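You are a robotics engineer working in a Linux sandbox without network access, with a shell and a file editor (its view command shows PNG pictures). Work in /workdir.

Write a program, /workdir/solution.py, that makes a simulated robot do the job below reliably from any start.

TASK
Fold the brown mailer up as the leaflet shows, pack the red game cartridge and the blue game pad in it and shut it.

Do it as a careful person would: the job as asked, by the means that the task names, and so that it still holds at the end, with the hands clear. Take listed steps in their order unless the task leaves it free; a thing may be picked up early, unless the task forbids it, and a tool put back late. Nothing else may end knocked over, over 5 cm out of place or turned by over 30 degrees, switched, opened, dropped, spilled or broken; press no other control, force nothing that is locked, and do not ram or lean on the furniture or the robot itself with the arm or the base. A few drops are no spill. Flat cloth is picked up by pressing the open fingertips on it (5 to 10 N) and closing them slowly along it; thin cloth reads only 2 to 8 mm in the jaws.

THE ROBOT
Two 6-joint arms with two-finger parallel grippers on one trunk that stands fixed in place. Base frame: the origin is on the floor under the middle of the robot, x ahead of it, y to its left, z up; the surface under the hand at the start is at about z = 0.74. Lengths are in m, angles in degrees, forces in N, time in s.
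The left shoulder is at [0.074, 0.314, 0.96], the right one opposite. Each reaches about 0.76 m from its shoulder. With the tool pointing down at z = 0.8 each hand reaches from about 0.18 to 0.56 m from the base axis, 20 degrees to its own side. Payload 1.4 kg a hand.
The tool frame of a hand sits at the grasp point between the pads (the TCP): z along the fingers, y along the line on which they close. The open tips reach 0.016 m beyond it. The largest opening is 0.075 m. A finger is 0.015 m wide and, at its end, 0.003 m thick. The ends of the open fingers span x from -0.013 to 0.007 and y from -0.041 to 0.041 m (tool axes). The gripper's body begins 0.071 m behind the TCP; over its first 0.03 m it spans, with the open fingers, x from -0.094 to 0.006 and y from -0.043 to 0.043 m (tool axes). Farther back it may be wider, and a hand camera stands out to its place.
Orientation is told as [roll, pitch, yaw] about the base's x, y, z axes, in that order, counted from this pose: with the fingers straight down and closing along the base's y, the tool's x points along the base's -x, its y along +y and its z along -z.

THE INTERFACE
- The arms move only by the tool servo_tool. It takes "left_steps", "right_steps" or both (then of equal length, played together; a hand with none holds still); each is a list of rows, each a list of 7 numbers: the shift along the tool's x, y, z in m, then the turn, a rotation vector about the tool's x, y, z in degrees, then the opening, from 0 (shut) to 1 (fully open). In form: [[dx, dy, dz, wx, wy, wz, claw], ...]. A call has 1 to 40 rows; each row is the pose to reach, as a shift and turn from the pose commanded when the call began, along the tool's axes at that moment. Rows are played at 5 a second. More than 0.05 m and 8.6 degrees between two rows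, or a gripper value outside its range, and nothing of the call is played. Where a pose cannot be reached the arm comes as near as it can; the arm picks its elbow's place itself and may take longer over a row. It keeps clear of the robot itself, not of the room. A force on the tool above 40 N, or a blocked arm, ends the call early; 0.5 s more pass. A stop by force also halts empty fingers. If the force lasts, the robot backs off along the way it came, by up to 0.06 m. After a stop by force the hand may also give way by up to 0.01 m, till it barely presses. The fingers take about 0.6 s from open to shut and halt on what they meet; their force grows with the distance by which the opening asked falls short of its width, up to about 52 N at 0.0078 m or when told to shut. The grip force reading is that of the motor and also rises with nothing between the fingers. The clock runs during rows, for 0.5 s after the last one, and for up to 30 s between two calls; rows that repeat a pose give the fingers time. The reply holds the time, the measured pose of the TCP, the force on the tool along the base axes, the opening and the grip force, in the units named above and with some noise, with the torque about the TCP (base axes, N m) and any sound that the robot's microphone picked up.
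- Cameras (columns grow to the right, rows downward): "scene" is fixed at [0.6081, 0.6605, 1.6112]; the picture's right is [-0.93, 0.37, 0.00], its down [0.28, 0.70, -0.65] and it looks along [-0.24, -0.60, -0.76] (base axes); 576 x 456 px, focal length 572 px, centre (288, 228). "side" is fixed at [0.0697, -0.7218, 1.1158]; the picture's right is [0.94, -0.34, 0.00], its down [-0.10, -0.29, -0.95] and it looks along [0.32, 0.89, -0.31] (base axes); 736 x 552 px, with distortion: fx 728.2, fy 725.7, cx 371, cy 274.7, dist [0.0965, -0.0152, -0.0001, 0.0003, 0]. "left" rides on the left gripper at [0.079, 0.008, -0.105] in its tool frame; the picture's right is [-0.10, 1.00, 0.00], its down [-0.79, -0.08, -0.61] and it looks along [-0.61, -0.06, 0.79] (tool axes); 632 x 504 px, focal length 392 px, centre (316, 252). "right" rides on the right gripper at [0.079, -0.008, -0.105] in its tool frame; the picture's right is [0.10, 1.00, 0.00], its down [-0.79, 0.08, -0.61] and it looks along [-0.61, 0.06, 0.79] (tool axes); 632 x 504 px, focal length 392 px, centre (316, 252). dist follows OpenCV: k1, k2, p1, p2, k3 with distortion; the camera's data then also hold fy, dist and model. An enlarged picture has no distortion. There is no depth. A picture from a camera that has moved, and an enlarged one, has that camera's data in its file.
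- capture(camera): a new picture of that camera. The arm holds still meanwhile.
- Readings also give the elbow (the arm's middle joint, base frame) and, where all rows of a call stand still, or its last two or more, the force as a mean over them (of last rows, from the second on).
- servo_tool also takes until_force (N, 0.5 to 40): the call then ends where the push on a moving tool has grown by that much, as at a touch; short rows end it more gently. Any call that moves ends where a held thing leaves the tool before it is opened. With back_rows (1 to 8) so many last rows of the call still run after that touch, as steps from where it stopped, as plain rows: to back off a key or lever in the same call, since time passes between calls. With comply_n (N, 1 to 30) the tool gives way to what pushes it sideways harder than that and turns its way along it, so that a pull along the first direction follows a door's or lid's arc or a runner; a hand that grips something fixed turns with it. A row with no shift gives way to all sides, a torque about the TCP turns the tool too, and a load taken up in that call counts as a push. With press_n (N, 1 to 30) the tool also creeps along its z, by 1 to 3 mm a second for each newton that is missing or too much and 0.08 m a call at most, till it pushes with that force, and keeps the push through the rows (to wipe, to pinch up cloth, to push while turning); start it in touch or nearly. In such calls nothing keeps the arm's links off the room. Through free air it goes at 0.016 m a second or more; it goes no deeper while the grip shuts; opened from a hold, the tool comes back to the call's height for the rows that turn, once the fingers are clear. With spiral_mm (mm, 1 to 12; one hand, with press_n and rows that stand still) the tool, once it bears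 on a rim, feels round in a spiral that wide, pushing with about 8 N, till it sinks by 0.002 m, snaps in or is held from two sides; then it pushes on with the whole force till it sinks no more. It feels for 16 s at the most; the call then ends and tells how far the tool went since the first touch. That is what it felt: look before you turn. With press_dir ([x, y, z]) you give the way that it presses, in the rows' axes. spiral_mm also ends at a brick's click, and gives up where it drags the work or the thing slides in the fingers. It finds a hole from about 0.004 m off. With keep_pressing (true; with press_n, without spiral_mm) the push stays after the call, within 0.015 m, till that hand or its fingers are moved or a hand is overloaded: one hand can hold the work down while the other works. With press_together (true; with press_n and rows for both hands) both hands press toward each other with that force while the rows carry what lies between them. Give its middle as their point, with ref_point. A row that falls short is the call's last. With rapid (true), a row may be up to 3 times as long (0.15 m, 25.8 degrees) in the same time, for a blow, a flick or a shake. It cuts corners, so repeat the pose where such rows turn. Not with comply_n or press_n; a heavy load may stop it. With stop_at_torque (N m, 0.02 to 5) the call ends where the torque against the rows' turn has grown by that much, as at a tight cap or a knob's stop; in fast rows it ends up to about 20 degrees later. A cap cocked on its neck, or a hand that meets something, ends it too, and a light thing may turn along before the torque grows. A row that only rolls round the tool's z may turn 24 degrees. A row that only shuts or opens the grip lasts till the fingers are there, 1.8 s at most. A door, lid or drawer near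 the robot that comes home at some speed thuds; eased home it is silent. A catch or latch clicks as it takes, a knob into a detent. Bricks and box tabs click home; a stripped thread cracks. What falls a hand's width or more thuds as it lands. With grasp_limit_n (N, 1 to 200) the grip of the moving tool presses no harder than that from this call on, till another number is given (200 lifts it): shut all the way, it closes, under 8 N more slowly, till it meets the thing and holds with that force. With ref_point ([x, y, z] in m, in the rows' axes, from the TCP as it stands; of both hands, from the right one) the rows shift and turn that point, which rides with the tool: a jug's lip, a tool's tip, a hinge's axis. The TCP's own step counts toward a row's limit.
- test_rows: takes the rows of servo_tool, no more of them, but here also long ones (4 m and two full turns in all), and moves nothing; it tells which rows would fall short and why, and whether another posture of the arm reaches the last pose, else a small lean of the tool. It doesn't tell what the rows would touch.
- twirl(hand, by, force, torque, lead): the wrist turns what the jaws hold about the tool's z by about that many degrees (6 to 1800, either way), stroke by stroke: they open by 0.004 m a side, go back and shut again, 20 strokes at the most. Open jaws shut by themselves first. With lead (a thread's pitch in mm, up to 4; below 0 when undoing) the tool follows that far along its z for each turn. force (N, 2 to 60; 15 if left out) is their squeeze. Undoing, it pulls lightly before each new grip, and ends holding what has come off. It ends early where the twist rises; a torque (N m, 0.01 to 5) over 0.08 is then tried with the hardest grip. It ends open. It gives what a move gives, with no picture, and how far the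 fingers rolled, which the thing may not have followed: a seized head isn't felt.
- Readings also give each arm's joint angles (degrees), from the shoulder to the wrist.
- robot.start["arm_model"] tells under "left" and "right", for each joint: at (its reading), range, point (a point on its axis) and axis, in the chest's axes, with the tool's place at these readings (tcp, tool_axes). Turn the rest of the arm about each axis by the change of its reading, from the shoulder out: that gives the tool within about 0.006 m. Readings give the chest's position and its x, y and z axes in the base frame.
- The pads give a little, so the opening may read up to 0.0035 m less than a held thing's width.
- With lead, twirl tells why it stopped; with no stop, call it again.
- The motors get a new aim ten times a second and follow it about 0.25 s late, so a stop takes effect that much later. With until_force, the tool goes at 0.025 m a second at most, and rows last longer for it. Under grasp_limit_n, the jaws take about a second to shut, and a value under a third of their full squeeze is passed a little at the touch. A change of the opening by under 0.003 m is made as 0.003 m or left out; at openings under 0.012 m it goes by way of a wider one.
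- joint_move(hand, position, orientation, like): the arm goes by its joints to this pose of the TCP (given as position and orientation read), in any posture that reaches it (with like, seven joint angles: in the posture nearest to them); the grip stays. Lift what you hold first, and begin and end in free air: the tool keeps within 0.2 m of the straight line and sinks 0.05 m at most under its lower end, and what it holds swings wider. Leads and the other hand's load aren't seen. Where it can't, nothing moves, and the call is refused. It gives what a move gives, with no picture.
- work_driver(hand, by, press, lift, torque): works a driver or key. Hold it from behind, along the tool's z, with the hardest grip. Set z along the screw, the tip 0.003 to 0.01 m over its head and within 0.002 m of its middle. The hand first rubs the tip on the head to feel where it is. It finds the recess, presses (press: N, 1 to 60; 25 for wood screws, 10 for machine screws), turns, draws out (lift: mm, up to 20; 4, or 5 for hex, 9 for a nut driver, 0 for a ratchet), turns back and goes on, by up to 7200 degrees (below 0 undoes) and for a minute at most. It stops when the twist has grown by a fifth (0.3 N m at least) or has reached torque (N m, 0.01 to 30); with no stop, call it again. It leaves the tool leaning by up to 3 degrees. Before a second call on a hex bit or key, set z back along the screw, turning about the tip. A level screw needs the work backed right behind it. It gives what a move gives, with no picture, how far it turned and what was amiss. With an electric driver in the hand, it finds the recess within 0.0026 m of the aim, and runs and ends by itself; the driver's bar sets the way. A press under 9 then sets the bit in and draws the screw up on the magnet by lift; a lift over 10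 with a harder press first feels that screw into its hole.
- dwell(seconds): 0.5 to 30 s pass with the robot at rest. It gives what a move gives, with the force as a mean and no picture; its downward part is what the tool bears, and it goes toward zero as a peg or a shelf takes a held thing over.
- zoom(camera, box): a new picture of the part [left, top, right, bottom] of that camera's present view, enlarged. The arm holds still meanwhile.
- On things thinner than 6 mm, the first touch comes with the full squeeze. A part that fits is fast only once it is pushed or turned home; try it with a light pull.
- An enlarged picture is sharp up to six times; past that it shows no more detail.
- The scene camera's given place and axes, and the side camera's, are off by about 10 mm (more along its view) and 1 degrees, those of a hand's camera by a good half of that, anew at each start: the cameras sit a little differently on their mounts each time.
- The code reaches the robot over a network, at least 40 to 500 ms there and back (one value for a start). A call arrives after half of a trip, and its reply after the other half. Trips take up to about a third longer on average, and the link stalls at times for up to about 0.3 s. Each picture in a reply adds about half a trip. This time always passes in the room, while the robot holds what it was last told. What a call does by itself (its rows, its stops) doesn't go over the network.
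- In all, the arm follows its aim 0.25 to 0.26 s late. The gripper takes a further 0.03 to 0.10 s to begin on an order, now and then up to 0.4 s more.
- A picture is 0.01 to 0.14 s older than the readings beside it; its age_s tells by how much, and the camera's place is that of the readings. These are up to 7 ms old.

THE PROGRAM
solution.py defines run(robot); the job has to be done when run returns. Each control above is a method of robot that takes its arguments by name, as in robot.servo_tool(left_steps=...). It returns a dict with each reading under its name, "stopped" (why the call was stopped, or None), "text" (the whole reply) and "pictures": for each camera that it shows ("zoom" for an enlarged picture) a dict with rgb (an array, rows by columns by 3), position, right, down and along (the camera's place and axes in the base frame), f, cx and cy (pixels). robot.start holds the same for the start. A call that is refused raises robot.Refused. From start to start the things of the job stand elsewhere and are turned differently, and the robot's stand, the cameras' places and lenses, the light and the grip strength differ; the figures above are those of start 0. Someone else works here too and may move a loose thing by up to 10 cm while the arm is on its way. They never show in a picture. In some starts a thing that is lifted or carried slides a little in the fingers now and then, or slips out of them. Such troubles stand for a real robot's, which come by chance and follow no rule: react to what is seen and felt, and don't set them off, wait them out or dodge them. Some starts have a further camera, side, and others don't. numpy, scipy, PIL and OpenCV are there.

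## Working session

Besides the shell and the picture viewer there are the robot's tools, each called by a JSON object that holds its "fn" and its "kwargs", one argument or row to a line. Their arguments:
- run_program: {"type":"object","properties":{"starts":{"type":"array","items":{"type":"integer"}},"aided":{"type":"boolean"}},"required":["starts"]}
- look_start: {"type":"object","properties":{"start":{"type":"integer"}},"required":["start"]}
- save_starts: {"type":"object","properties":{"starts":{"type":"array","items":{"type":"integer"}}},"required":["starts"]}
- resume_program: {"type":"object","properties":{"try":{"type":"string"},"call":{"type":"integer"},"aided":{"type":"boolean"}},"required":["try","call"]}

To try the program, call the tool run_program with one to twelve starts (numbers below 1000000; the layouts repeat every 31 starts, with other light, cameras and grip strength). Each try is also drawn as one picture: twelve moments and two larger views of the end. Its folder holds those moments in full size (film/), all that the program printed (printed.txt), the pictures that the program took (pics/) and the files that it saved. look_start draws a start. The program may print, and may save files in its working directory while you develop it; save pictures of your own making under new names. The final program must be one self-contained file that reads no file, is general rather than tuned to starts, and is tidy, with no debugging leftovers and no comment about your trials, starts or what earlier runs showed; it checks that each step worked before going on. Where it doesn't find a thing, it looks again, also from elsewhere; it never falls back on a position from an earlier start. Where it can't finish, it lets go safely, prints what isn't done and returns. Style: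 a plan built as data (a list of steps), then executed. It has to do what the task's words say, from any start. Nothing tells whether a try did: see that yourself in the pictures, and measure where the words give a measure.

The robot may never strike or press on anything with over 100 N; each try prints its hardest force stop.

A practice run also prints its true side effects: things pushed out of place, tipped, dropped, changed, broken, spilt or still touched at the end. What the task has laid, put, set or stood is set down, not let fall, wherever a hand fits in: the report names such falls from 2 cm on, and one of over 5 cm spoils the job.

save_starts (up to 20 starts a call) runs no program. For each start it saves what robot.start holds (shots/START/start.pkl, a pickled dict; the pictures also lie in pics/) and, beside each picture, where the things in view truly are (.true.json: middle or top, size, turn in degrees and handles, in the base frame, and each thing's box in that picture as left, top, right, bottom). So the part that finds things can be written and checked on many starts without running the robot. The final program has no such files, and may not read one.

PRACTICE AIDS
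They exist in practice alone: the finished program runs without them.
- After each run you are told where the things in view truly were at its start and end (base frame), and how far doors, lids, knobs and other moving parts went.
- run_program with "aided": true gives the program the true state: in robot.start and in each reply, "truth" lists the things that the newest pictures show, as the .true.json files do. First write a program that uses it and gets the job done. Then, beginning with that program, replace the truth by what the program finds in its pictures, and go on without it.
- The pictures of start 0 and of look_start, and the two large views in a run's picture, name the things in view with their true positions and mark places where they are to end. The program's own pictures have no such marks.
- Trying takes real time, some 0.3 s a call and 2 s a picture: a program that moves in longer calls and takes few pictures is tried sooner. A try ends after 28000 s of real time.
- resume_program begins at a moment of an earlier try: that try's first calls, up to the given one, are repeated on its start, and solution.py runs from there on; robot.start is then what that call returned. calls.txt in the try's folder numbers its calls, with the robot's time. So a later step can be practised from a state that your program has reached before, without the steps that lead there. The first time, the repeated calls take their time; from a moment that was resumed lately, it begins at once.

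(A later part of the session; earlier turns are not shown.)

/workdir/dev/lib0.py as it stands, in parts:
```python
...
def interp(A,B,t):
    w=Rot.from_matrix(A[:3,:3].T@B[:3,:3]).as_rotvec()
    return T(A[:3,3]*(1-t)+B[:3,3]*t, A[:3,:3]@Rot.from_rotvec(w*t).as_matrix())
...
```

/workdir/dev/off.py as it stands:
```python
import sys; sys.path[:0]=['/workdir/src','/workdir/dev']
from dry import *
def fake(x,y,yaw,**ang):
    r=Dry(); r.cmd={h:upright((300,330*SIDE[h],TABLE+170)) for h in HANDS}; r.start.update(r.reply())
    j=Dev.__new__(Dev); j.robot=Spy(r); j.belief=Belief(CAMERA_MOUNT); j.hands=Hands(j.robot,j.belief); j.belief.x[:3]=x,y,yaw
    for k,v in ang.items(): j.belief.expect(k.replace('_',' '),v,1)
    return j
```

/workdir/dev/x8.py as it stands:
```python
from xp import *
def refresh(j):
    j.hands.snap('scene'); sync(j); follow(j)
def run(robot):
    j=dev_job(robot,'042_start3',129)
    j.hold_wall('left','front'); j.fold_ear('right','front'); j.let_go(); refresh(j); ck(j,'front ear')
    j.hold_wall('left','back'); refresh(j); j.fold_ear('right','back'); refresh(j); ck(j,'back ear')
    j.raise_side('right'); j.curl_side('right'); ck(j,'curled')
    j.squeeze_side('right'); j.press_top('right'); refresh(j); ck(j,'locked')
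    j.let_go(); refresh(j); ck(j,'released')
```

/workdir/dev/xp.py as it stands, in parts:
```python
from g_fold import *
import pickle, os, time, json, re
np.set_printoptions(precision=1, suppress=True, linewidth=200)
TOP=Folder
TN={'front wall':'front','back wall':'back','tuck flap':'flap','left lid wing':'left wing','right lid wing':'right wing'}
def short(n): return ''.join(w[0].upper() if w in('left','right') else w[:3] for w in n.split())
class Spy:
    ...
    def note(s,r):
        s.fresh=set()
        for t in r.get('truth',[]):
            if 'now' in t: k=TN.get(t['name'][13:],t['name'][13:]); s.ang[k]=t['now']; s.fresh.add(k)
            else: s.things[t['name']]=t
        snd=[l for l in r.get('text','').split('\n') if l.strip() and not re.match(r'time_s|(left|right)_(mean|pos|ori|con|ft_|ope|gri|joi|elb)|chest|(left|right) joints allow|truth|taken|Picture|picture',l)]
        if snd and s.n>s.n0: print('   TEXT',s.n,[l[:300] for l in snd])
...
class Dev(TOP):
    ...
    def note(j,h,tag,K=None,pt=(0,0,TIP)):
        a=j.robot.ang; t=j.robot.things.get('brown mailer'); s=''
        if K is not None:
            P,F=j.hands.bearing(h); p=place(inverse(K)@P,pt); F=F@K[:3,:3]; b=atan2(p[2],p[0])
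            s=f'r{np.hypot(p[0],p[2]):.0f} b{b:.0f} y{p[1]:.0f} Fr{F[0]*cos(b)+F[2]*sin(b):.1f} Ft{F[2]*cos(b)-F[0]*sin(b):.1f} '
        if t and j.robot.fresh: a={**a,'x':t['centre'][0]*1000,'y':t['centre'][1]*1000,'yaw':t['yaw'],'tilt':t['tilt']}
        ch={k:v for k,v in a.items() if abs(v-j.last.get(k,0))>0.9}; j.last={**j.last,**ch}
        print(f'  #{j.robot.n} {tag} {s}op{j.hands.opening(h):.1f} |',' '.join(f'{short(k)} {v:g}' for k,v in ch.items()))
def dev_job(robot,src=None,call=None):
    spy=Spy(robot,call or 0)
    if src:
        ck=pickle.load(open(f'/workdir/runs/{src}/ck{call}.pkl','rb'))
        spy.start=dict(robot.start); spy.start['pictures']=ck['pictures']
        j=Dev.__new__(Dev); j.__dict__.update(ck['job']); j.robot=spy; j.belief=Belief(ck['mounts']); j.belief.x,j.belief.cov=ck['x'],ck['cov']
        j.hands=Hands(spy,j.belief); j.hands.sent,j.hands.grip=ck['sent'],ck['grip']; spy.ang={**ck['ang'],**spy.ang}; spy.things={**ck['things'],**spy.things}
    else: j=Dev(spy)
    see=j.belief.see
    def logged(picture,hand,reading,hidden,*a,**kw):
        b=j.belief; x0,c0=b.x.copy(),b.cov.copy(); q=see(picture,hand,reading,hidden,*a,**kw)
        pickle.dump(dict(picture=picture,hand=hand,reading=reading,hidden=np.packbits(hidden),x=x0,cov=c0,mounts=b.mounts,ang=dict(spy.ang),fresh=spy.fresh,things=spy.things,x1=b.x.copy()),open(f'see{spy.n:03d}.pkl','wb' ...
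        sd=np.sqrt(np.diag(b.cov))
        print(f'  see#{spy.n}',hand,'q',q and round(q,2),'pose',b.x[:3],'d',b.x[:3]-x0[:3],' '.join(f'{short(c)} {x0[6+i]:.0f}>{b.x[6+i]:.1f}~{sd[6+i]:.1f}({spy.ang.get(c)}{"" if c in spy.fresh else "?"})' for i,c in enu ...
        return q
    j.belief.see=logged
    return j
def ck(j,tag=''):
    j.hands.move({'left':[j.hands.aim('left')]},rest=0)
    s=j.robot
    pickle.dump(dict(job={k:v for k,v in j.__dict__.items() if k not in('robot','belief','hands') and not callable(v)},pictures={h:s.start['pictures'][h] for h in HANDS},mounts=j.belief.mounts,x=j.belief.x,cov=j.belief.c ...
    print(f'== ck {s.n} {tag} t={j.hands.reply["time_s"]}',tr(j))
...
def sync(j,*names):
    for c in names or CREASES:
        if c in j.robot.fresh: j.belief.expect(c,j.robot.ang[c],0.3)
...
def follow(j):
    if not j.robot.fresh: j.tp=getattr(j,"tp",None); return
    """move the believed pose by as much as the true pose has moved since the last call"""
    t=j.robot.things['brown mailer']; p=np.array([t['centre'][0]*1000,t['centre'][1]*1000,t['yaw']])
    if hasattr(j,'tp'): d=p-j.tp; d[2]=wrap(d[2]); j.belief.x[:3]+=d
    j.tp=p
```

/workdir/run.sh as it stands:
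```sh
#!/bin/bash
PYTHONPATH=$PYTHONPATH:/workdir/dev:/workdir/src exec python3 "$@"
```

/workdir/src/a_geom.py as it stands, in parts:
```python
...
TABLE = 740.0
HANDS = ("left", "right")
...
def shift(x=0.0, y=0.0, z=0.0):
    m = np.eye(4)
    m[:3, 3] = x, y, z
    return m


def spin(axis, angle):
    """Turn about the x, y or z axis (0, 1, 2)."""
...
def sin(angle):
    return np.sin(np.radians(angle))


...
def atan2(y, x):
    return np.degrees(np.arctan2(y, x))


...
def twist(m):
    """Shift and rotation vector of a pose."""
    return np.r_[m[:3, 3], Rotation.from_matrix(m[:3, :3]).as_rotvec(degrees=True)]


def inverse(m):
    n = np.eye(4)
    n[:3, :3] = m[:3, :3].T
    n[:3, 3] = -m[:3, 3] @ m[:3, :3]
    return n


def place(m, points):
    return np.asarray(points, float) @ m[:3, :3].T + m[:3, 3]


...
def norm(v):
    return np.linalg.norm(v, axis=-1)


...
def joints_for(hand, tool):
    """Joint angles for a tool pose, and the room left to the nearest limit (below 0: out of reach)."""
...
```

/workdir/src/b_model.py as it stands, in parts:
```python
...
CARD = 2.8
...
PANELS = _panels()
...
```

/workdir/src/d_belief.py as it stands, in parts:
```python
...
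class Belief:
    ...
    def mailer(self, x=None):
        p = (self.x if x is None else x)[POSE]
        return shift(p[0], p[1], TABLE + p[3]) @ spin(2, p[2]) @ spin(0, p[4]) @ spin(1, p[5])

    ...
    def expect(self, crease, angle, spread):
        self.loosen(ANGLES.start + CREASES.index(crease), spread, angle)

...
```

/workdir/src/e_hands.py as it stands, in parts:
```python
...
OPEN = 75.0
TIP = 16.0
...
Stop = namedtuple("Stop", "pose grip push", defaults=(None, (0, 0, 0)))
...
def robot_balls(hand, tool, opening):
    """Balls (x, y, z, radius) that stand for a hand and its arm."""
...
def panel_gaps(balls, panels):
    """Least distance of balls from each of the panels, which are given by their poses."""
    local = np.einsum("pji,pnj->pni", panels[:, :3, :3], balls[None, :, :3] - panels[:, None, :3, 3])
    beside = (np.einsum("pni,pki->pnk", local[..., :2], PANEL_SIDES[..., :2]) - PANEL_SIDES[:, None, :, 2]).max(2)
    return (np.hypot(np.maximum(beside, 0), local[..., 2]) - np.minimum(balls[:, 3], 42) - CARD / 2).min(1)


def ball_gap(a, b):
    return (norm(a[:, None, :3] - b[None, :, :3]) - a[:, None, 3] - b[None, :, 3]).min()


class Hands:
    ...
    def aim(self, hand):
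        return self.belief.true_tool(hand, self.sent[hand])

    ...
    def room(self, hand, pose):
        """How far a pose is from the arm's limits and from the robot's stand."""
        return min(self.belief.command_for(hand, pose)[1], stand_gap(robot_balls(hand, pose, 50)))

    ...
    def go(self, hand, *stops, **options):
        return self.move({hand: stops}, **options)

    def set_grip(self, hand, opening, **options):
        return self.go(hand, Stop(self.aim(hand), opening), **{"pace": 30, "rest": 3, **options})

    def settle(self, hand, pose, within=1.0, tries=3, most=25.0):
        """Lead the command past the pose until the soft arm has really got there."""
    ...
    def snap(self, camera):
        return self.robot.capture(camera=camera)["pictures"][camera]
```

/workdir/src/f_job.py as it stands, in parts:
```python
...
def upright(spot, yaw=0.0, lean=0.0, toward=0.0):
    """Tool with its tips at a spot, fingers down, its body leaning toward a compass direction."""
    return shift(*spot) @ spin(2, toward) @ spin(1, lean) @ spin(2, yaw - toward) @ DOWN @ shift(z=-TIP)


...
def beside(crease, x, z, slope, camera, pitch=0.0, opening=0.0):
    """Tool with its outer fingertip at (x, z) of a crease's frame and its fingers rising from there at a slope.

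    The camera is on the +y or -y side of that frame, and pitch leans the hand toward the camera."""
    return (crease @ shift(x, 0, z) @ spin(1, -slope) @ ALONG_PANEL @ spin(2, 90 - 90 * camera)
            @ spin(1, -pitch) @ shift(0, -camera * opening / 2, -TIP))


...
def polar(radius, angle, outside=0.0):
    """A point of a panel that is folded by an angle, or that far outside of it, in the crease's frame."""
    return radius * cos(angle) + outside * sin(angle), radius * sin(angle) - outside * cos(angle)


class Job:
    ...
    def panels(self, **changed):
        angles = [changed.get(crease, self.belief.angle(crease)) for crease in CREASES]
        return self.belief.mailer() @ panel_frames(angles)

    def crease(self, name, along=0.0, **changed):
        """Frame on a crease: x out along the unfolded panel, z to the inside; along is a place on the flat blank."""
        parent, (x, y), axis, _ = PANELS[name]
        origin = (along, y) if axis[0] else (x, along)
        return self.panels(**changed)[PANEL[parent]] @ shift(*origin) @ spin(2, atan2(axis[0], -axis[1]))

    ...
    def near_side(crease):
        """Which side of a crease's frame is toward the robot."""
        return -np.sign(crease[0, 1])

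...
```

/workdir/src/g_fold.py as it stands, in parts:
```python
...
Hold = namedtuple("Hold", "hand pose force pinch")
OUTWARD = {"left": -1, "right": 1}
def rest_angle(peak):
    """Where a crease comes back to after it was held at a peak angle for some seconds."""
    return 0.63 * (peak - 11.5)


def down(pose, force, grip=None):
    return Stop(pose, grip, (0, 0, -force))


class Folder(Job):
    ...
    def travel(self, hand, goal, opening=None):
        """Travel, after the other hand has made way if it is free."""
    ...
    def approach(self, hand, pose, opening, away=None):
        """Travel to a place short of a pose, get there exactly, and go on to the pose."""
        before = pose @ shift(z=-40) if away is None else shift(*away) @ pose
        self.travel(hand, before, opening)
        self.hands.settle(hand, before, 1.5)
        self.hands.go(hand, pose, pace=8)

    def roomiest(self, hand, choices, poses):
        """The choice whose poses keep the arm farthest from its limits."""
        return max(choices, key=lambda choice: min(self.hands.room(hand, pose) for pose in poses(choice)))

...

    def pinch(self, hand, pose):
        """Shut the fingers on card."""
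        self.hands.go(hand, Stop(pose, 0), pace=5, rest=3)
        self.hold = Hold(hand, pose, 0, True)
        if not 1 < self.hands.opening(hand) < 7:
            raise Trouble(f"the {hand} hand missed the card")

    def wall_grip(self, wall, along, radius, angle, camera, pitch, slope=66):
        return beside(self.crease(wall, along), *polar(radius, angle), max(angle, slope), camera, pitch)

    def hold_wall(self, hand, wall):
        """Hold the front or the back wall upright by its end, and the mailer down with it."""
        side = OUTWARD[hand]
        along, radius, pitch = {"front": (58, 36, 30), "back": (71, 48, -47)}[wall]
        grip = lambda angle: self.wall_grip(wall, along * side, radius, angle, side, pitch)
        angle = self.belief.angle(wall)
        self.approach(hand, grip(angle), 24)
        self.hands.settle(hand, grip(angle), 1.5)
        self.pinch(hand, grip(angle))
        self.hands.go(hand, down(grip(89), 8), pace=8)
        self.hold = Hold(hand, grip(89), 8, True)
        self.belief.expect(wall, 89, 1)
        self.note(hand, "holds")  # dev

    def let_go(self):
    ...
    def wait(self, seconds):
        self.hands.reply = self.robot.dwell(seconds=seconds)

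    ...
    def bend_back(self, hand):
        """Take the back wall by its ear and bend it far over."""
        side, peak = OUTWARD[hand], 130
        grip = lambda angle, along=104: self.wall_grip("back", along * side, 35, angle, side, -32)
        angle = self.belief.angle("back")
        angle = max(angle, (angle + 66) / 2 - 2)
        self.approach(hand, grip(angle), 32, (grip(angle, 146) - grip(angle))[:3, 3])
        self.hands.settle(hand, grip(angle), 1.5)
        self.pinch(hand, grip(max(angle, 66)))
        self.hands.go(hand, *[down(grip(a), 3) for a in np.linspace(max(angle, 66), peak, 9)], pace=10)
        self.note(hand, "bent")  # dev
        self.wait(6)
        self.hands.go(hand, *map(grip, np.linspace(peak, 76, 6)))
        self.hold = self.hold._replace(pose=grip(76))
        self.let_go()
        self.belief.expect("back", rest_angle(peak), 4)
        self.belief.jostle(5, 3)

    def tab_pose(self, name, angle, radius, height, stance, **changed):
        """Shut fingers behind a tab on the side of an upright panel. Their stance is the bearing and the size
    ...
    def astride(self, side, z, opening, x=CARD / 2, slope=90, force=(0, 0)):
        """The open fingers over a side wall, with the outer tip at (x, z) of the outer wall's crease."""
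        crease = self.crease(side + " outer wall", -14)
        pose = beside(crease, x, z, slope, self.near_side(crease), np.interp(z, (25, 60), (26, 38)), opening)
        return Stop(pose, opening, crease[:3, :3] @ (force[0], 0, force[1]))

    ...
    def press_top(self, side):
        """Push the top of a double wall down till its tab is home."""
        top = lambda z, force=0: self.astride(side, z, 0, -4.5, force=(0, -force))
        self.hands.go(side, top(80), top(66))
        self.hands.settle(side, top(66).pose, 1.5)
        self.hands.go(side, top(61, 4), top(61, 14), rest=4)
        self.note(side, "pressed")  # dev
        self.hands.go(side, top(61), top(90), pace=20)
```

{"fn": "resume_program", "kwargs": {
  "try": "042_start3",
  "call": 129,
  "aided": true
}}

```text
start 3: the program crashed; ended at 427 s after 40 calls; force stops 0; side effects: post box back is still touched; post box lid is still touched; post box left dust is still touched; post box left back ear is still touched; picture: runs/043_start3/film.png
truly, at the start (base frame, m): brown mailer middle [0.354, 0.161, 0.741], turned 25.0 degrees; red game cartridge middle [0.491, 0.365, 0.748], turned 108.0 degrees; brown mailer inside top [0.352, 0.164, 0.743], turned 25.0 degrees; blue game pad middle [0.388, -0.234, 0.748], turned -28.0 degrees; brown mailer left front ear middle [0.294, 0.049, 0.741], turned to -0.0 degrees (shut 90.0, open 0.0); brown mailer left inner wall middle [0.194, 0.086, 0.741], turned to -0.0 degrees (shut 90.0, open 0.0); brown mailer left wall top middle [0.223, 0.1, 0.741], turned to -0.0 degrees (shut 90.0, open 0.0); brown mailer left outer wall middle [0.252, 0.113, 0.741], turned to -0.0 degrees (shut 90.0, open 0.0); brown mailer front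 wall middle [0.387, 0.09, 0.741], turned to 0.0 degrees (shut 90.0, open 0.0); brown mailer back wall middle [0.321, 0.231, 0.741], turned to -0.0 degrees (shut 90.0, open 0.0); brown mailer lid middle [0.289, 0.301, 0.741], turned to -0.0 degrees (shut 90.0, open 0.0); brown mailer left lid wing middle [0.205, 0.262, 0.741], turned to 0.0 degrees (shut 90.0, open 0.0); brown mailer left back ear middle [0.23, 0.187, 0.741], turned to 0.0 degrees (shut 90.0, open 0.0); brown mailer right lid wing middle [0.374, 0.34, 0.741], turned to 0.0 degrees (shut 90.0, open 0.0); brown mailer right back ear middle [0.414, 0.273, 0.741], turned to 0.0 degrees (shut 90.0, open 0.0); brown mailer tuck flap middle [0.259, 0.367, 0.741], turned to -0.0 degrees (shut 90.0, open 0.0)
truly, at the end (base frame, m): brown mailer middle [0.397, 0.021, 0.742], turned -87.0 degrees; red game cartridge middle [0.491, 0.365, 0.748], turned 108.0 degrees; brown mailer inside top [0.401, 0.021, 0.743], turned -87.0 degrees; blue game pad middle [0.388, -0.235, 0.748], turned -28.0 degrees; brown mailer left back ear middle [0.442, 0.125, 0.769], turned to 0.7 degrees (shut 90.0, open 0.0); brown mailer right lid wing middle [0.454, -0.069, 0.847], turned to 0.1 degrees (shut 90.0, open 0.0); brown mailer left lid wing middle [0.445, 0.117, 0.847], turned to 0.8 degrees (shut 90.0, open 0.0); brown mailer right back ear middle [0.43, -0.06, 0.77], turned to 82.7 degrees (shut 90.0, open 0.0); brown mailer right front ear middle [0.373, -0.065, 0.769], turned to 77.7 degrees (shut 90.0, open 0.0); brown mailer left outer wall middle [0.392, 0.134, 0.742], turned to 0.8 degrees (shut 90.0, open 0.0); brown mailer back wall middle [0.447, 0.024, 0.771], turned to 88.1 degrees (shut 90.0, open 0.0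); brown mailer right outer wall middle [0.403, -0.091, 0.742], turned to 0.4 degrees (shut 90.0, open 0.0); brown mailer lid middle [0.45, 0.024, 0.847], turned to 0.1 degrees (shut 90.0, open 0.0); brown mailer right wall top middle [0.405, -0.124, 0.742], turned to 1.2 degrees (shut 90.0, open 0.0); brown mailer left wall top middle [0.39, 0.166, 0.742], turned to 1.1 degrees (shut 90.0, open 0.0); brown mailer right inner wall middle [0.406, -0.155, 0.743], turned to 1.0 degrees (shut 90.0, open 0.0)
truly, parts that move: brown mailer left front ear turns from 90 (shut) to 0 (open) degrees: -0 at the start, -45.5 to 0.2 on the way, -23.5 at the end; brown mailer left inner wall turns from 90 (shut) to 0 (open) degrees: -0 at the start, -0 to -0 on the way, -0 at the end; brown mailer left wall top turns from 90 (shut) to 0 (open) degrees: -0 at the start, -0 to 1.3 on the way, 1.1 at the end; brown mailer left outer wall turns from 90 (shut) to 0 (open) degrees: -0 at the start, -0 to 8 on the way, 0.8 at the end; brown mailer front wall turns from 90 (shut) to 0 (open) degrees: 0 at the start, 0 to 152.8 on the way, 88.9 at the end; brown mailer back wall turns from 90 (shut) to 0 (open) degrees: -0 at the start, -0 to 128.7 on the way, 88.1 at the end; brown mailer lid turns from 90 (shut) to 0 (open) degrees: -0 at the start, -0.3 to 11.8 on the way, 0.1 at the end; brown mailer left lid wing turns from 90 (shut) to 0 (open) degrees: 0 at the start, 0 to 1.1 on the way, 0.8 at the end
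til 1
  #137 behind r42 b-43 y-1 Fr-0.3 Ft-0.2 op0.0 | Rwaltop 1.3 Rinnwal 1
  #138 sweep -3 r31 b7 y-2 Fr-0.2 Ft1.2 op0.0 | Rfroear 21.5 x 399 y 19 yaw -86
  #139 sweep 47 r29 b36 y-1 Fr-0.2 Ft1.7 op0.0 | Rfroear 50.6 x 400 y 20
  #140 sweep 76 r28 b80 y-3 Fr0.5 Ft1.6 op0.0 | Rfroear 92 yaw -85
   TEXT 141 ['the right forearm leant on something, up to 4 N']
  #141 sweep 120 r35 b113 y-6 Fr-0.5 Ft2.5 op0.0 | fro 89 bac 70.8 Rfroear 122.7 y 21
  #142 sweep 124 r37 b125 y-8 Fr-0.6 Ft2.7 op0.0 | Rfroear 133.9
  #144 ear op0.0 | Rfroear 77.8 x 398 yaw -87 til 0
== ck 149 front ear t=375.7 [0.397, 0.02, 0.741] -87.0 0 Lfroear -23.5 Lwaltop 1.2 Loutwal 0.9 fro 88.9 bac 70.4? Lbacear -1.0 fla 30.4? Routwal 0.5 Rwaltop 1.3 Rinnwal 1.0 Rfroear 77.8
  #156 holds op2.3 | bac 87.9 Lbacear 0.1
  #160 behind r41 b-21 y3 Fr-0.6 Ft-0.6 op0.0 | 
  #161 sweep 21 r32 b28 y-3 Fr0.2 Ft1.3 op0.0 | Lwin 1.1 Rbacear 34.8 x 397 yaw -88
  #162 sweep 68 r32 b66 y-3 Fr0.5 Ft1.1 op0.0 | Lbacear 1.4 Rbacear 75.6 y 22
  #163 sweep 106 r32 b103 y-3 Fr0.3 Ft0.6 op0.0 | Rbacear 116.3 y 21
  #164 sweep 124 r32 b119 y-2 Fr-0.3 Ft1.5 op0.0 | Rbacear 133.9
  #165 sweep 124 r33 b129 y3 Fr-0.3 Ft1.5 op0.0 | Rbacear 141.9 yaw -87
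  #167 ear op0.0 | Rbacear 82.7
Traceback (most recent call last):
  File "solution.py", line 1266, in run
    j.hold_wall('left','back'); refresh(j); j.fold_ear('right','back'); refresh(j); ck(j,'back ear')
                                                                                    ~~^^^^^^^^^^^^^^
  File "solution.py", line 1228, in ck
    pickle.dump(dict(job={k:v for k,v in j.__dict__.items() if k not in('robot','belief','hands') and not callable(v)},pictures={h:s.start['pictures'][h] for h in HANDS},mounts=j.belief.mounts,x=j.belief.x,cov=j.belief.cov,sent=j.hands.sent,grip=j.hands.grip,ang=s.ang,things=s.things),open(f'ck{s.n}.pkl','wb'))
    ~~~~~~~~~~~^^^^^^^^^^^^^^^^^^^^^^^^^^^^^^^^^^^^^^^^^^^^^^^^^^^^^^^^^^^^^^^^^^^^^^^^^^^^^^^^^^^^^^^^^^^^^^^^^^^^^^^^^^^^^^^^^^^^^^^^^^^^^^^^^^^^^^^^^^^^^^^^^^^^^^^^^^^^^^^^^^^^^^^^^^^^^^^^^^^^^^^^^^^^^^^^^^^^^^^^^^^^^^^^^^^^^^^^^^^^^^^^^^^^^^^^^^^^^^^^^^^^^^^^^^^^^^^^^^^^^^^^^^^^^^^^^^^^^^^^^^^^^^^^^^^^^^^^^
_pickle.PicklingError: Can't pickle <class '<run_path>.Hold'>: import of module '<run_path>' failed
```

```bash
cd /workdir; wc -l runs/043_start3/printed.txt; cut -c1-200 runs/043_start3/printed.txt | head -8
```

```text
30 runs/043_start3/printed.txt
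  #135 holds op2.6 | Loutwal 1.1 bac 71.9 Lbacear -1 x 398 y 18 yaw -87 til 1
  #137 behind r42 b-43 y-1 Fr-0.3 Ft-0.2 op0.0 | Rwaltop 1.3 Rinnwal 1
  #138 sweep -3 r31 b7 y-2 Fr-0.2 Ft1.2 op0.0 | Rfroear 21.5 x 399 y 19 yaw -86
  #139 sweep 47 r29 b36 y-1 Fr-0.2 Ft1.7 op0.0 | Rfroear 50.6 x 400 y 20
  #140 sweep 76 r28 b80 y-3 Fr0.5 Ft1.6 op0.0 | Rfroear 92 yaw -85
   TEXT 141 ['the right forearm leant on something, up to 4 N']
  #141 sweep 120 r35 b113 y-6 Fr-0.5 Ft2.5 op0.0 | fro 89 bac 70.8 Rfroear 122.7 y 21
  #142 sweep 124 r37 b125 y-8 Fr-0.6 Ft2.7 op0.0 | Rfroear 133.9
```

```bash
cd /workdir && ls -ld --time-style=full-iso runs/011_*/film.png runs/010*/film.png runs/012*/film.png; tail -n1 runs/011_*/calls.txt; cat > /tmp/t1.py <<'EOF'
from off import *
j=fake(399,20,-86,flap=31,front=89,back=72,left_front_ear=-23)
hb=robot_balls('left',j.wall_grip('front',-58,36,89,-1,30),3)
stance=((15, 32, -10), (45, 28, 15))
for a in (-40,0,40,80,100,124):
    P=j.tab_pose('right front ear',a,31,36,stance); b=robot_balls('right',P,0)
    d=norm(b[:,None,:3]-hb[None,:,:3])-b[:,None,3]-hb[None,:,3]; i,k=np.unravel_index(d.argmin(),d.shape)
    g=panel_gaps(b,j.panels()); ga=panel_gaps(b[-7:],j.panels())
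    print(a,round(d.min()),i,k,'arm-other',d[-7:].min().round(),{short(n):round(v) for n,v in zip(PANELS,g) if v<15},'arm',{short(n):round(v) for n,v in zip(PANELS,ga) if v<25},j.hands.room('right',P).round())
EOF
./run.sh /tmp/t1.py
```

```text
-rw-r--r-- 1 agent agent 1183896 1970-01-01 00:00:00.000000000 +0000 runs/010_start22/film.png
-rw-r--r-- 1 agent agent 1138463 1970-01-01 00:00:00.000000000 +0000 runs/011_start22/film.png
-rw-r--r-- 1 agent agent 1139457 1970-01-01 00:00:00.000000000 +0000 runs/011_start56/film.png
-rw-r--r-- 1 agent agent 1135688 1970-01-01 00:00:00.000000000 +0000 runs/011_start9/film.png
-rw-r--r-- 1 agent agent  751065 1970-01-01 00:00:00.000000000 +0000 runs/012_start3/film.png
==> runs/011_start22/calls.txt <==
86 152.9 s capture

==> runs/011_start56/calls.txt <==
86 129.3 s capture

==> runs/011_start9/calls.txt <==
86 133.0 s capture
-40 58 26 26 arm-other 125.0 {'fro': 12, 'Rfroear': 6} arm {} 57.0
0 66 26 26 arm-other 133.0 {'Rfroear': -3} arm {} 54.0
40 57 26 26 arm-other 121.0 {} arm {} 44.0
80 38 26 26 arm-other 99.0 {} arm {} 36.0
100 26 26 26 arm-other 86.0 {} arm {} 33.0
124 9 26 26 arm-other 69.0 {} arm {} 30.0
```

```bash
cd /workdir && cat > /tmp/t1.py <<'EOF'
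from off import *
for bx in (370,400,480):
 j=fake(bx,20,-88,flap=31,front=89,back=72,left_front_ear=-23)
 for along,r,pitch in ((58,36,30),(62,36,38),(64,38,40),(62,38,44)):
  H=j.wall_grip('front',-along,r,89,-1,pitch); hb=robot_balls('left',H,3)
  out=[]
  for stance in (((15, 32, -10), (45, 28, 15)),((15, 32, -10), (40, 34, 15))):
    P=j.tab_pose('right front ear',124,31,36,stance); b=robot_balls('right',P,0); out.append((round(ball_gap(b,hb)),round(j.hands.room('right',P))))
  g=panel_gaps(robot_balls('left',H,24),j.panels())
  print(bx,along,r,pitch,out,'room',j.hands.room('left',H).round(),{short(n):round(v) for n,v in zip(PANELS,g) if v<15})
for bx in (370,400,480):
 j=fake(bx,20,-90,flap=31,front=89,back=84,left_front_ear=-23,right_outer_wall=90,right_wall_top=90,right_inner_wall=90,right_front_ear=90,right_back_ear=90)
 K=j.crease('right outer wall',-8)
 for pitch in (10,20,30):
  H=beside(K,-3.35,36,90,j.near_side(K),pitch); hb=robot_balls('right',H,9)
  g=panel_gaps(robot_balls('right',H,30),j.panels())
  P=j.tab_pose('left front ear',124,31,36,((15, 32, -10), (45, 28, 15))); P2=j.tab_pose('left back ear',124,31,36,((28, 54, 92), (72, 50, 140)))
  print(bx,pitch,j.hands.room('right',H).round(),[ball_gap(robot_balls('left',p,o),hb).round() for p,o in ((P,0),(P2,0),(j.astride('left',16,28).pose,28),(j.astride('left',60,45,12).pose,45))],{short(n):round(v) for n,v in zip(PANELS,g) if v<15})
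EOF
./run.sh /tmp/t1.py
```

```text
370 58 36 30 [(9, 37), (19, 39)] room 44.0 {'fro': 11, 'Lfroear': 12}
370 62 36 38 [(27, 37), (36, 39)] room 39.0 {'fro': 11, 'Lfroear': 9}
370 64 38 40 [(33, 37), (42, 39)] room 37.0 {'fro': 11, 'Lfroear': 8}
370 62 38 44 [(38, 37), (47, 39)] room 35.0 {'fro': 11, 'Lfroear': 9}
400 58 36 30 [(9, 32), (19, 33)] room 51.0 {'fro': 11, 'Lfroear': 12}
400 62 36 38 [(27, 32), (36, 33)] room 46.0 {'fro': 11, 'Lfroear': 9}
400 64 38 40 [(33, 32), (42, 33)] room 44.0 {'fro': 11, 'Lfroear': 8}
400 62 38 44 [(38, 32), (47, 33)] room 43.0 {'fro': 11, 'Lfroear': 9}
480 58 36 30 [(9, 10), (19, 11)] room 59.0 {'fro': 11, 'Lfroear': 12}
480 62 36 38 [(27, 10), (36, 11)] room 54.0 {'fro': 11, 'Lfroear': 9}
480 64 38 40 [(33, 10), (42, 11)] room 52.0 {'fro': 11, 'Lfroear': 8}
480 62 38 44 [(38, 10), (47, 11)] room 48.0 {'fro': 11, 'Lfroear': 9}
370 10 53.0 [np.float64(31.0), np.float64(78.0), np.float64(51.0), np.float64(59.0)] {'lid': -12, 'fla': -2, 'Rfroear': 14, 'Routwal': 10, 'Rwaltop': 11, 'Rinnwal': 10, 'Rwin': -12}
370 20 46.0 [np.float64(32.0), np.float64(77.0), np.float64(43.0), np.float64(53.0)] {'lid': 0, 'fla': 7, 'Rfroear': 14, 'Routwal': 10, 'Rwaltop': 10, 'Rinnwal': 10, 'Rwin': 0}
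370 30 30.0 [np.float64(33.0), np.float64(68.0), np.float64(40.0), np.float64(44.0)] {'Rfroear': 14, 'Routwal': 10, 'Rwaltop': 10, 'Rinnwal': 10}
400 10 50.0 [np.float64(31.0), np.float64(78.0), np.float64(51.0), np.float64(59.0)] {'lid': -12, 'fla': -2, 'Rfroear': 14, 'Routwal': 10, 'Rwaltop': 11, 'Rinnwal': 10, 'Rwin': -12}
400 20 63.0 [np.float64(32.0), np.float64(77.0), np.float64(43.0), np.float64(53.0)] {'lid': 0, 'fla': 7, 'Rfroear': 14, 'Routwal': 10, 'Rwaltop': 10, 'Rinnwal': 10, 'Rwin': 0}
400 30 59.0 [np.float64(33.0), np.float64(68.0), np.float64(40.0), np.float64(44.0)] {'Rfroear': 14, 'Routwal': 10, 'Rwaltop': 10, 'Rinnwal': 10}
480 10 38.0 [np.float64(31.0), np.float64(78.0), np.float64(51.0), np.float64(59.0)] {'lid': -12, 'fla': -2, 'Rfroear': 14, 'Routwal': 10, 'Rwaltop': 11, 'Rinnwal': 10, 'Rwin': -12}
480 20 55.0 [np.float64(32.0), np.float64(77.0), np.float64(43.0), np.float64(53.0)] {'lid': 0, 'fla': 7, 'Rfroear': 14, 'Routwal': 10, 'Rwaltop': 10, 'Rinnwal': 10, 'Rwin': 0}
480 30 71.0 [np.float64(33.0), np.float64(68.0), np.float64(40.0), np.float64(44.0)] {'Rfroear': 14, 'Routwal': 10, 'Rwaltop': 10, 'Rinnwal': 10}
```

```bash
cd /workdir && python3 - <<'EOF'
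s=open('dev/xp.py').read()
s=s.replace("from g_fold import *","from i_shut import *").replace("TOP=Folder","TOP=Shutter")
s=s.replace("job={k:v for k,v in j.__dict__.items()","job={k:(tuple(v) if isinstance(v,Hold) else v) for k,v in j.__dict__.items()")
s=s.replace("j.__dict__.update(ck['job']); ","j.__dict__.update(ck['job']); j.hold=j.hold and Hold(*j.hold); ")
s+='''def refresh(j):
    j.hands.snap('scene'); sync(j); follow(j)
def need(j,**lim):
    if not j.robot.fresh: 
        for k,(a,b) in lim.items():
            if isinstance(k,str) and not a<=j.belief.angle(k.replace('_',' '))<=b: j.belief.expect(k.replace('_',' '),(a+b)/2,1)
        return
    for k,(a,b) in lim.items():
        v=j.robot.ang[k.replace('_',' ')]; assert a<=v<=b or k.replace('_',' ') not in j.robot.fresh,(k,v)
def true_item(j,name):
    t=j.robot.things[name]; return shift(t['centre'][0]*1000,t['centre'][1]*1000,TABLE)@spin(2,t['yaw']+90)
'''
open('dev/xp.py','w').write(s)
s=open('src/g_fold.py').read()
s=s.replace('''    def pinch(self, hand, pose):
        """Shut the fingers on card."""''','''    def pinch(self, hand, pose, thickness=CARD):
        """Shut the fingers on card."""''')
s=s.replace("if not 1 < self.hands.opening(hand) < 7:","if not thickness / 2.5 < self.hands.opening(hand) < thickness + 4:")
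s=s.replace('''    def hold_wall(self, hand, wall):''','''    def hold_wall(self, hand, wall, along, radius, pitch, upright_at=89):''')
s=s.replace('''        along, radius, pitch = {"front": (58, 36, 30), "back": (71, 48, -47)}[wall]
''','')
s=s.replace('''        self.hands.go(hand, down(grip(89), 8), pace=8)
        self.hold = Hold(hand, grip(89), 8, True)
        self.belief.expect(wall, 89, 1)
        self.note(hand, "holds")  # dev
''','''        self.hands.go(hand, down(grip(upright_at), 8), pace=8)
        self.hold = Hold(hand, grip(upright_at), 8, True)
        self.belief.expect(wall, upright_at, 1)
        self.note(hand, "holds")  # dev

    def hold_side(self, side):
        """Hold the mailer by a side wall that is finished."""
        crease = self.crease(side + " outer wall", -12)
        grip = beside(crease, -3.4, 36, 90, self.near_side(crease), 30)
        self.approach(side, grip, 30)
        self.hands.settle(side, grip, 1.5)
        self.pinch(side, grip, 9.5)
        self.hands.go(side, down(grip, 8), pace=8)
        self.hold = Hold(side, grip, 8, True)
        self.note(side, "holds")  # dev
''')
s=s.replace('((15, 32, -10), (45, 28, 15))','((15, 32, -10), (43, 31, 15))')
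s=s.replace("[down(grip(a), 3) for a in np.linspace(max(angle, 66), peak, 9)]","[down(grip(a), 2) for a in np.linspace(max(angle, 66), peak, 9)]")
s=s.replace('''        self.hands.go(side, top(61), top(90), pace=20)
''','''        self.hands.go(side, top(61), top(90), pace=20)
        for crease in ("outer wall", "wall top", "inner wall", "front ear", "back ear"):
            self.belief.expect(f"{side} {crease}", 90, 3)
''')
open('src/g_fold.py','w').write(s)
EOF
cat > src/h_pack.py <<'EOF'
from g_fold import *

# ---------------------------------------------------------------- packing

Item = namedtuple("Item", "name length width height hand")
CARTRIDGE = Item("red game cartridge", 66, 54, 16, "left")
PAD = Item("blue game pad", 92, 48, 16, "right")


def grasp(pitch):
    """Tool across the width of an item, in the item's frame (x along its length, origin under its middle)."""
    return upright((-9, 0, 2.5 + 6 * sin(abs(pitch))), 0, pitch, 180)


class Packer(Folder):
    def pick(self, hand, item, where, pitch):
        """Lift an item that lies at a pose. Gives the tool's pose in the item's frame."""
        hands = self.hands
        where = self.roomiest(hand, (where, where @ spin(2, 180)), lambda w: [w @ grasp(pitch)])
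        pose = where @ grasp(pitch)
        self.approach(hand, pose, OPEN, (0, 0, 30))
        hands.settle(hand, pose, 1.5)
        hands.go(hand, Stop(hands.aim(hand), 0), pace=8, rest=3)
        held = inverse(where) @ hands.pose(hand)
        held = shift(y=-held[1, 3]) @ spin(2, -atan2(-held[0, 1], held[1, 1])) @ held
        self.note(hand, f"picked {twist(inverse(pose) @ hands.pose(hand))}")  # dev
        hands.go(hand, shift(z=50) @ pose, pace=10)
        return held

    def put(self, hand, item, held, where, above):
        """Set a held item down at a pose, from a height, and let go of it."""
        hands, pose = self.hands, where @ held
        self.travel(hand, shift(z=above) @ pose)
        hands.settle(hand, shift(z=above) @ pose, 1.0)
        lead = hands.aim(hand) @ inverse(shift(z=above) @ pose)
        hands.go(hand, lead @ shift(z=25) @ pose, pace=8)
        hands.settle(hand, shift(z=25) @ pose, 1.0)
        lead = hands.aim(hand) @ inverse(shift(z=25) @ pose)
        hands.go(hand, down(lead @ pose, 2), pace=5, rest=2)
        self.note(hand, f"put {twist(inverse(pose) @ hands.pose(hand))}")  # dev
        hands.set_grip(hand, item.width + 6, pace=6)
        hands.go(hand, lead @ shift(z=above) @ pose, pace=10)

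    def pack(self, item, where, level):
        hand = item.hand
        held = self.pick(hand, item, where, 20)
        self.put(hand, item, held, self.belief.mailer() @ shift(0, 3, CARD + level) @ spin(2, 90 + 90 * OUTWARD[hand]), 78 - level)
EOF
cat > src/i_shut.py <<'EOF'
from h_pack import *

# ---------------------------------------------------------------- shutting

LID, FLAP, PALM = 94.4, 51.6, 84.0


class Shutter(Packer):
    def fold_wing(self, side):
        """One finger leads a wing round, then the jaws squeeze it toward the lid."""
        hands, name, peak = self.hands, side + " wing", 156
        crease = self.crease(name, 159)

        def curl(angle, radius=33):
            x, z = np.add(polar(radius, angle, CARD / 2), (3.7, -3 * (angle < 90)))
            z += np.interp(angle, (0, 15, 55, 90, 110), (0, 22, 18, 5, 0))
            behind = min(z, np.interp(angle, (100, 150), (-8, -CARD / 2)))
            push = np.interp(angle, (-5, 10, 105, 135), (0, 2.7, 2.7, 0))
            return Stop(beside(crease, x, behind, 0, np.sign(crease[2, 1]), 40, z - behind), z - behind,
                        crease[:3, :3] @ np.insert(polar(0, angle, -push), 1, 0))

        self.approach(side, curl(-14).pose, 0, crease[:3, :3] @ (30, 0, -6))
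        hands.settle(side, curl(-14).pose, 1.5)
        for angles in ((0, 7, 15), (28, 40, 55), (66, 78, 90), (100, 110, 120), (130, 140, 148, peak)):  # dev
            hands.go(side, *map(curl, angles), pace=6)  # dev
            self.note(side, f"wing {angles[-1]}", crease, (0, 0, TIP))  # dev
        self.wait(6)
        self.note(side, "held")  # dev
        back = [curl(a)._replace(push=(0, 0, 0)) for a in (140, 125, 110, 95)]
        hands.go(side, *back, shift(*crease[:3, :3] @ (60, 0, 0)) @ back[-1].pose, pace=12)
        self.belief.expect(name, rest_angle(peak), 5)
        self.note(side, "wing")  # dev

    def bend_flap(self, hand):
        """With the open fingers on both sides of the lid, the palm bends the flap over."""
        hands, peak = self.hands, 112
        crease = self.crease("flap", 40 * OUTWARD[hand])

        def cage(angle, above=0):
            slope = np.interp(angle, (50, peak), (7, 22))
            x, z = np.add(polar(FLAP, angle), polar(above - PALM, slope, 65))
            return beside(crease, x, z, slope, OUTWARD[hand] * -1, 0, OPEN)

        angle = self.belief.angle("flap")
        self.approach(hand, cage(angle, 15), OPEN, (cage(angle, 100) - cage(angle, 15))[:3, 3])
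        hands.settle(hand, cage(angle, 15), 1.5)
        for angles in ((angle, 45, 60), (70, 80, 90), (100, peak)):  # dev
            hands.go(hand, *[down(cage(a), np.interp(a, (30, 60), (0, 3.5))) for a in angles], pace=6)  # dev
            self.note(hand, f"cage {angles[-1]}", crease)  # dev
        hands.go(hand, *map(cage, (90, 70, 55)), cage(55, 100), pace=14)
        self.belief.expect("flap", 54, 6)
        self.note(hand, "flap")  # dev

    def wedge(self, hand, lid, flap, lean, radius=32, off=0.0):
        """The fingertips on the outer faces of the lid and the flap, which stand at these angles."""
        hinge = self.crease("lid", 0, back=91)
        front = np.add(polar(LID, lid), polar(radius, lid + flap, CARD / 2 + off))
        across, normal = np.array(polar(0, lean, 1)), np.array(polar(0, lid, 1))
        opening = np.clip((CARD / 2 + off - front @ normal) / (across @ normal), 0, OPEN)
        return Stop(beside(hinge, *(front + opening * across), lean, -OUTWARD[hand], 0, opening), opening)
EOF
cat > /tmp/t1.py <<'EOF'
from off import *
def rep(j,h,stops,tag,skip=()):
    for n,s in stops:
        s=s if isinstance(s,Stop) else Stop(s,75); b=robot_balls(h,s.pose,s.grip); g=panel_gaps(b,j.panels())
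        print(tag,n,'room',j.hands.room(h,s.pose).round(),'op',round(s.grip),{short(n):round(v) for n,v in zip(PANELS,g) if v<9 and n not in skip})
sides={f'{s}_{c}':90 for s in HANDS for c in ('outer_wall','wall_top','inner_wall','front_ear','back_ear')}
for bx in (385,460):
    j=fake(bx,20,-90,flap=31,front=88,back=83,**sides)
    for h,it,lv in (('left',CARTRIDGE,0),('right',PAD,16)):
        for p in (10,20,30):
            W=j.belief.mailer() @ shift(0, 3, CARD + lv) @ spin(2, 90 + 90 * OUTWARD[h])
            rep(j,h,[(z,Stop(shift(z=z)@W@grasp(p),it.width+(6 if z==0 else 0))) for z in (0,78-lv)],f'{bx} {h} pitch {p}',('base',))
    for h in HANDS:
        K=j.crease(h+' wing',159)
        print(bx,h,'wing',[[round(j.hands.room(h,beside(K,x,-5,0,np.sign(K[2,1]),p,op))) for x,op in ((65,0),(35,0),(4,44),(-27,14))] for p in (30,40,50)])
        K=j.crease('flap',40*OUTWARD[h])
        print('cage',[round(j.hands.room(h,beside(K,*np.add(polar(FLAP,a),polar(ab-PALM,s,65)),s,-OUTWARD[h],0,75))) for a,ab,s in ((31,100,7),(31,0,7),(112,0,22))], 'wedge',[(round(j.hands.room(h,w.pose)),round(w.grip)) for w in (j.wedge(h,0,90,0),j.wedge(h,0,112,0),j.wedge(h,30,112,10),j.wedge(h,60,112,20))])
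        print('camera side',place(inverse(j.belief.mailer())@j.wedge(h,60,112,20).pose,(85,0,-122)))
EOF
./run.sh /tmp/t1.py
```

```text
385 left pitch 10 0 room 51.0 op 60 {'fro': 6, 'bac': 4, 'lid': 1, 'fla': 1, 'Rwin': 5}
385 left pitch 10 78 room 37.0 op 54 {'fla': 2}
385 left pitch 20 0 room 61.0 op 60 {'fro': 5, 'bac': 4, 'lid': 1, 'fla': 1}
385 left pitch 20 78 room 47.0 op 54 {'fla': -2}
385 left pitch 30 0 room 63.0 op 60 {'fro': 3, 'bac': 3, 'lid': 1, 'fla': 3}
385 left pitch 30 78 room 57.0 op 54 {'fla': -2}
385 right pitch 10 0 room 44.0 op 54 {'lid': 6, 'fla': 1}
385 right pitch 10 62 room 33.0 op 48 {'fla': 2}
385 right pitch 20 0 room 56.0 op 54 {'lid': 6, 'fla': 1}
385 right pitch 20 62 room 45.0 op 48 {'fla': -2}
385 right pitch 30 0 room 65.0 op 54 {'lid': 6, 'fla': 2}
385 right pitch 30 62 room 56.0 op 48 {'fla': -2}
385 left wing [[29, 28, 21, 12], [33, 27, 20, 13], [29, 24, 18, 12]]
cage [-17, 11, 47] wedge [(6, 33), (9, 32), (33, 34), (53, 41)]
camera side [-85.  -70.1 209.8]
385 right wing [[27, 18, 9, 1], [25, 18, 10, 5], [22, 17, 10, 5]]
cage [-38, -5, 41] wedge [(-9, 33), (-8, 32), (27, 34), (47, 41)]
camera side [ 85.  -70.1 209.8]
460 left pitch 10 0 room 38.0 op 60 {'fro': 6, 'bac': 4, 'lid': 1, 'fla': 1, 'Rwin': 5}
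460 left pitch 10 78 room 24.0 op 54 {'fla': 2}
460 left pitch 20 0 room 48.0 op 60 {'fro': 5, 'bac': 4, 'lid': 1, 'fla': 1}
460 left pitch 20 78 room 35.0 op 54 {'fla': -2}
460 left pitch 30 0 room 58.0 op 60 {'fro': 3, 'bac': 3, 'lid': 1, 'fla': 3}
460 left pitch 30 78 room 45.0 op 54 {'fla': -2}
460 right pitch 10 0 room 23.0 op 54 {'lid': 6, 'fla': 1}
460 right pitch 10 62 room 12.0 op 48 {'fla': 2}
460 right pitch 20 0 room 42.0 op 54 {'lid': 6, 'fla': 1}
460 right pitch 20 62 room 32.0 op 48 {'fla': -2}
460 right pitch 30 0 room 54.0 op 54 {'lid': 6, 'fla': 2}
460 right pitch 30 62 room 44.0 op 48 {'fla': -2}
460 left wing [[19, 28, 22, 14], [20, 25, 21, 15], [18, 22, 19, 15]]
cage [-73, -38, 35] wedge [(-34, 33), (-31, 32), (24, 34), (48, 41)]
camera side [-85.  -70.1 209.8]
460 right wing [[27, 20, 12, 5], [25, 20, 13, 8], [23, 18, 13, 9]]
cage [-93, -59, 13] wedge [(-57, 33), (-54, 32), (10, 34), (42, 41)]
camera side [ 85.  -70.1 209.8]
```

```bash
cd /workdir && cat > /tmp/t1.py <<'EOF'
from off import *
sides={f'{s}_{c}':90 for s in HANDS for c in ('outer_wall','wall_top','inner_wall','front_ear','back_ear')}
for bx in (385,460):
  for by in (0,20):
    j=fake(bx,by,-90,flap=31,front=88,back=83,**sides)
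    for h in HANDS:
        K=j.crease(h+' wing',159)
        print(bx,by,h,'wing',[joints_for(h,beside(K,-27,-2,s,np.sign(K[2,1]),p,14))[0].round() for p,s in ((40,0),(50,0),(45,6))])
        K=j.crease('flap',0)
        def cage(a,ab,p,s=22):
            x,z=np.add(polar(FLAP,a),polar(0,s,57)); 
            return beside(K@shift(0,-30*OUTWARD[h],0),x,z,s,-OUTWARD[h],p,75)@shift(-6,0,PALM-ab)
        def wedge(L,F,p):
            w=j.wedge(h,L,F,20); return w.pose@shift(z=TIP)@spin(1,-p)@shift(z=-TIP)
        print('  cage',[[round(j.hands.room(h,cage(a,ab,p))) for a,ab in ((31,100),(31,0),(112,0))] for p in (15,25,35)], 'wedge',[[round(j.hands.room(h,wedge(L,F,p))) for L,F in ((0,55),(0,112),(60,112))] for p in (10,20,30)])
print(place(inverse(j.belief.mailer())@cage(112,0,25),[(6,0,TIP-PALM),(0,0,TIP),(-94,0,TIP-PALM)]))
EOF
./run.sh /tmp/t1.py
```

```text
385 0 left wing [array([ -12.,   41.,   11.,   31.,  -50., -109.]), array([ -15.,   39.,    6.,   40.,  -40., -109.]), array([ -14.,   35.,   16.,   26.,  -43., -118.])]
  cage [[27, 42, 58], [37, 52, 67], [46, 60, 66]] wedge [[40, 46, 63], [51, 58, 60], [61, 66, 51]]
385 0 right wing [array([ 12.,  41.,  11.,  31.,  50., 109.]), array([ 15.,  39.,   6.,  40.,  40., 109.]), array([ 14.,  35.,  16.,  26.,  43., 118.])]
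  cage [[27, 42, 58], [37, 52, 67], [46, 60, 66]] wedge [[40, 46, 63], [51, 58, 60], [61, 66, 51]]
385 20 left wing [array([ -10.,   41.,   11.,   34.,  -50., -105.]), array([ -12.,   39.,    6.,   42.,  -40., -106.]), array([ -11.,   35.,   16.,   29.,  -44., -114.])]
  cage [[29, 44, 59], [38, 53, 65], [46, 61, 64]] wedge [[42, 48, 65], [52, 59, 56], [62, 64, 47]]
385 20 right wing [array([ 15.,  41.,  10.,  28.,  49., 114.]), array([ 17.,  40.,   5.,  38.,  40., 113.]), array([ 17.,  36.,  15.,  24.,  43., 122.])]
  cage [[26, 40, 56], [37, 50, 65], [47, 60, 68]] wedge [[38, 44, 61], [50, 56, 64], [61, 67, 55]]
460 0 left wing [array([ -11.,   56.,  -18.,   47.,  -50., -106.]), array([ -12.,   55.,  -24.,   55.,  -40., -106.]), array([ -12.,   50.,  -11.,   40.,  -44., -115.])]
  cage [[4, 10, 46], [26, 26, 56], [36, 41, 61]] wedge [[32, 39, 58], [44, 51, 66], [54, 60, 64]]
460 0 right wing [array([ 11.,  56., -18.,  47.,  50., 106.]), array([ 12.,  55., -24.,  55.,  40., 106.]), array([ 12.,  50., -11.,  40.,  44., 115.])]
  cage [[4, 10, 46], [26, 26, 56], [36, 41, 61]] wedge [[32, 39, 58], [44, 51, 66], [54, 60, 64]]
460 20 left wing [array([  -8.,   56.,  -18.,   50.,  -50., -103.]), array([ -10.,   55.,  -24.,   57.,  -40., -103.]), array([ -10.,   49.,  -10.,   42.,  -44., -112.])]
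  cage [[13, 20, 49], [27, 35, 57], [36, 49, 60]] wedge [[35, 42, 60], [46, 52, 65], [55, 59, 62]]
460 20 right wing [array([ 13.,  56., -18.,  44.,  50., 110.]), array([ 15.,  56., -25.,  54.,  40., 109.]), array([ 14.,  50., -11.,  38.,  43., 118.])]
  cage [[-5, 0, 37], [19, 16, 54], [36, 33, 63]] wedge [[26, 36, 55], [42, 49, 68], [53, 60, 66]]
[[ 30.   36.6 144.4]
 [-10.9  55.6  73.3]
 [-60.6  25.6 185.2]]
```

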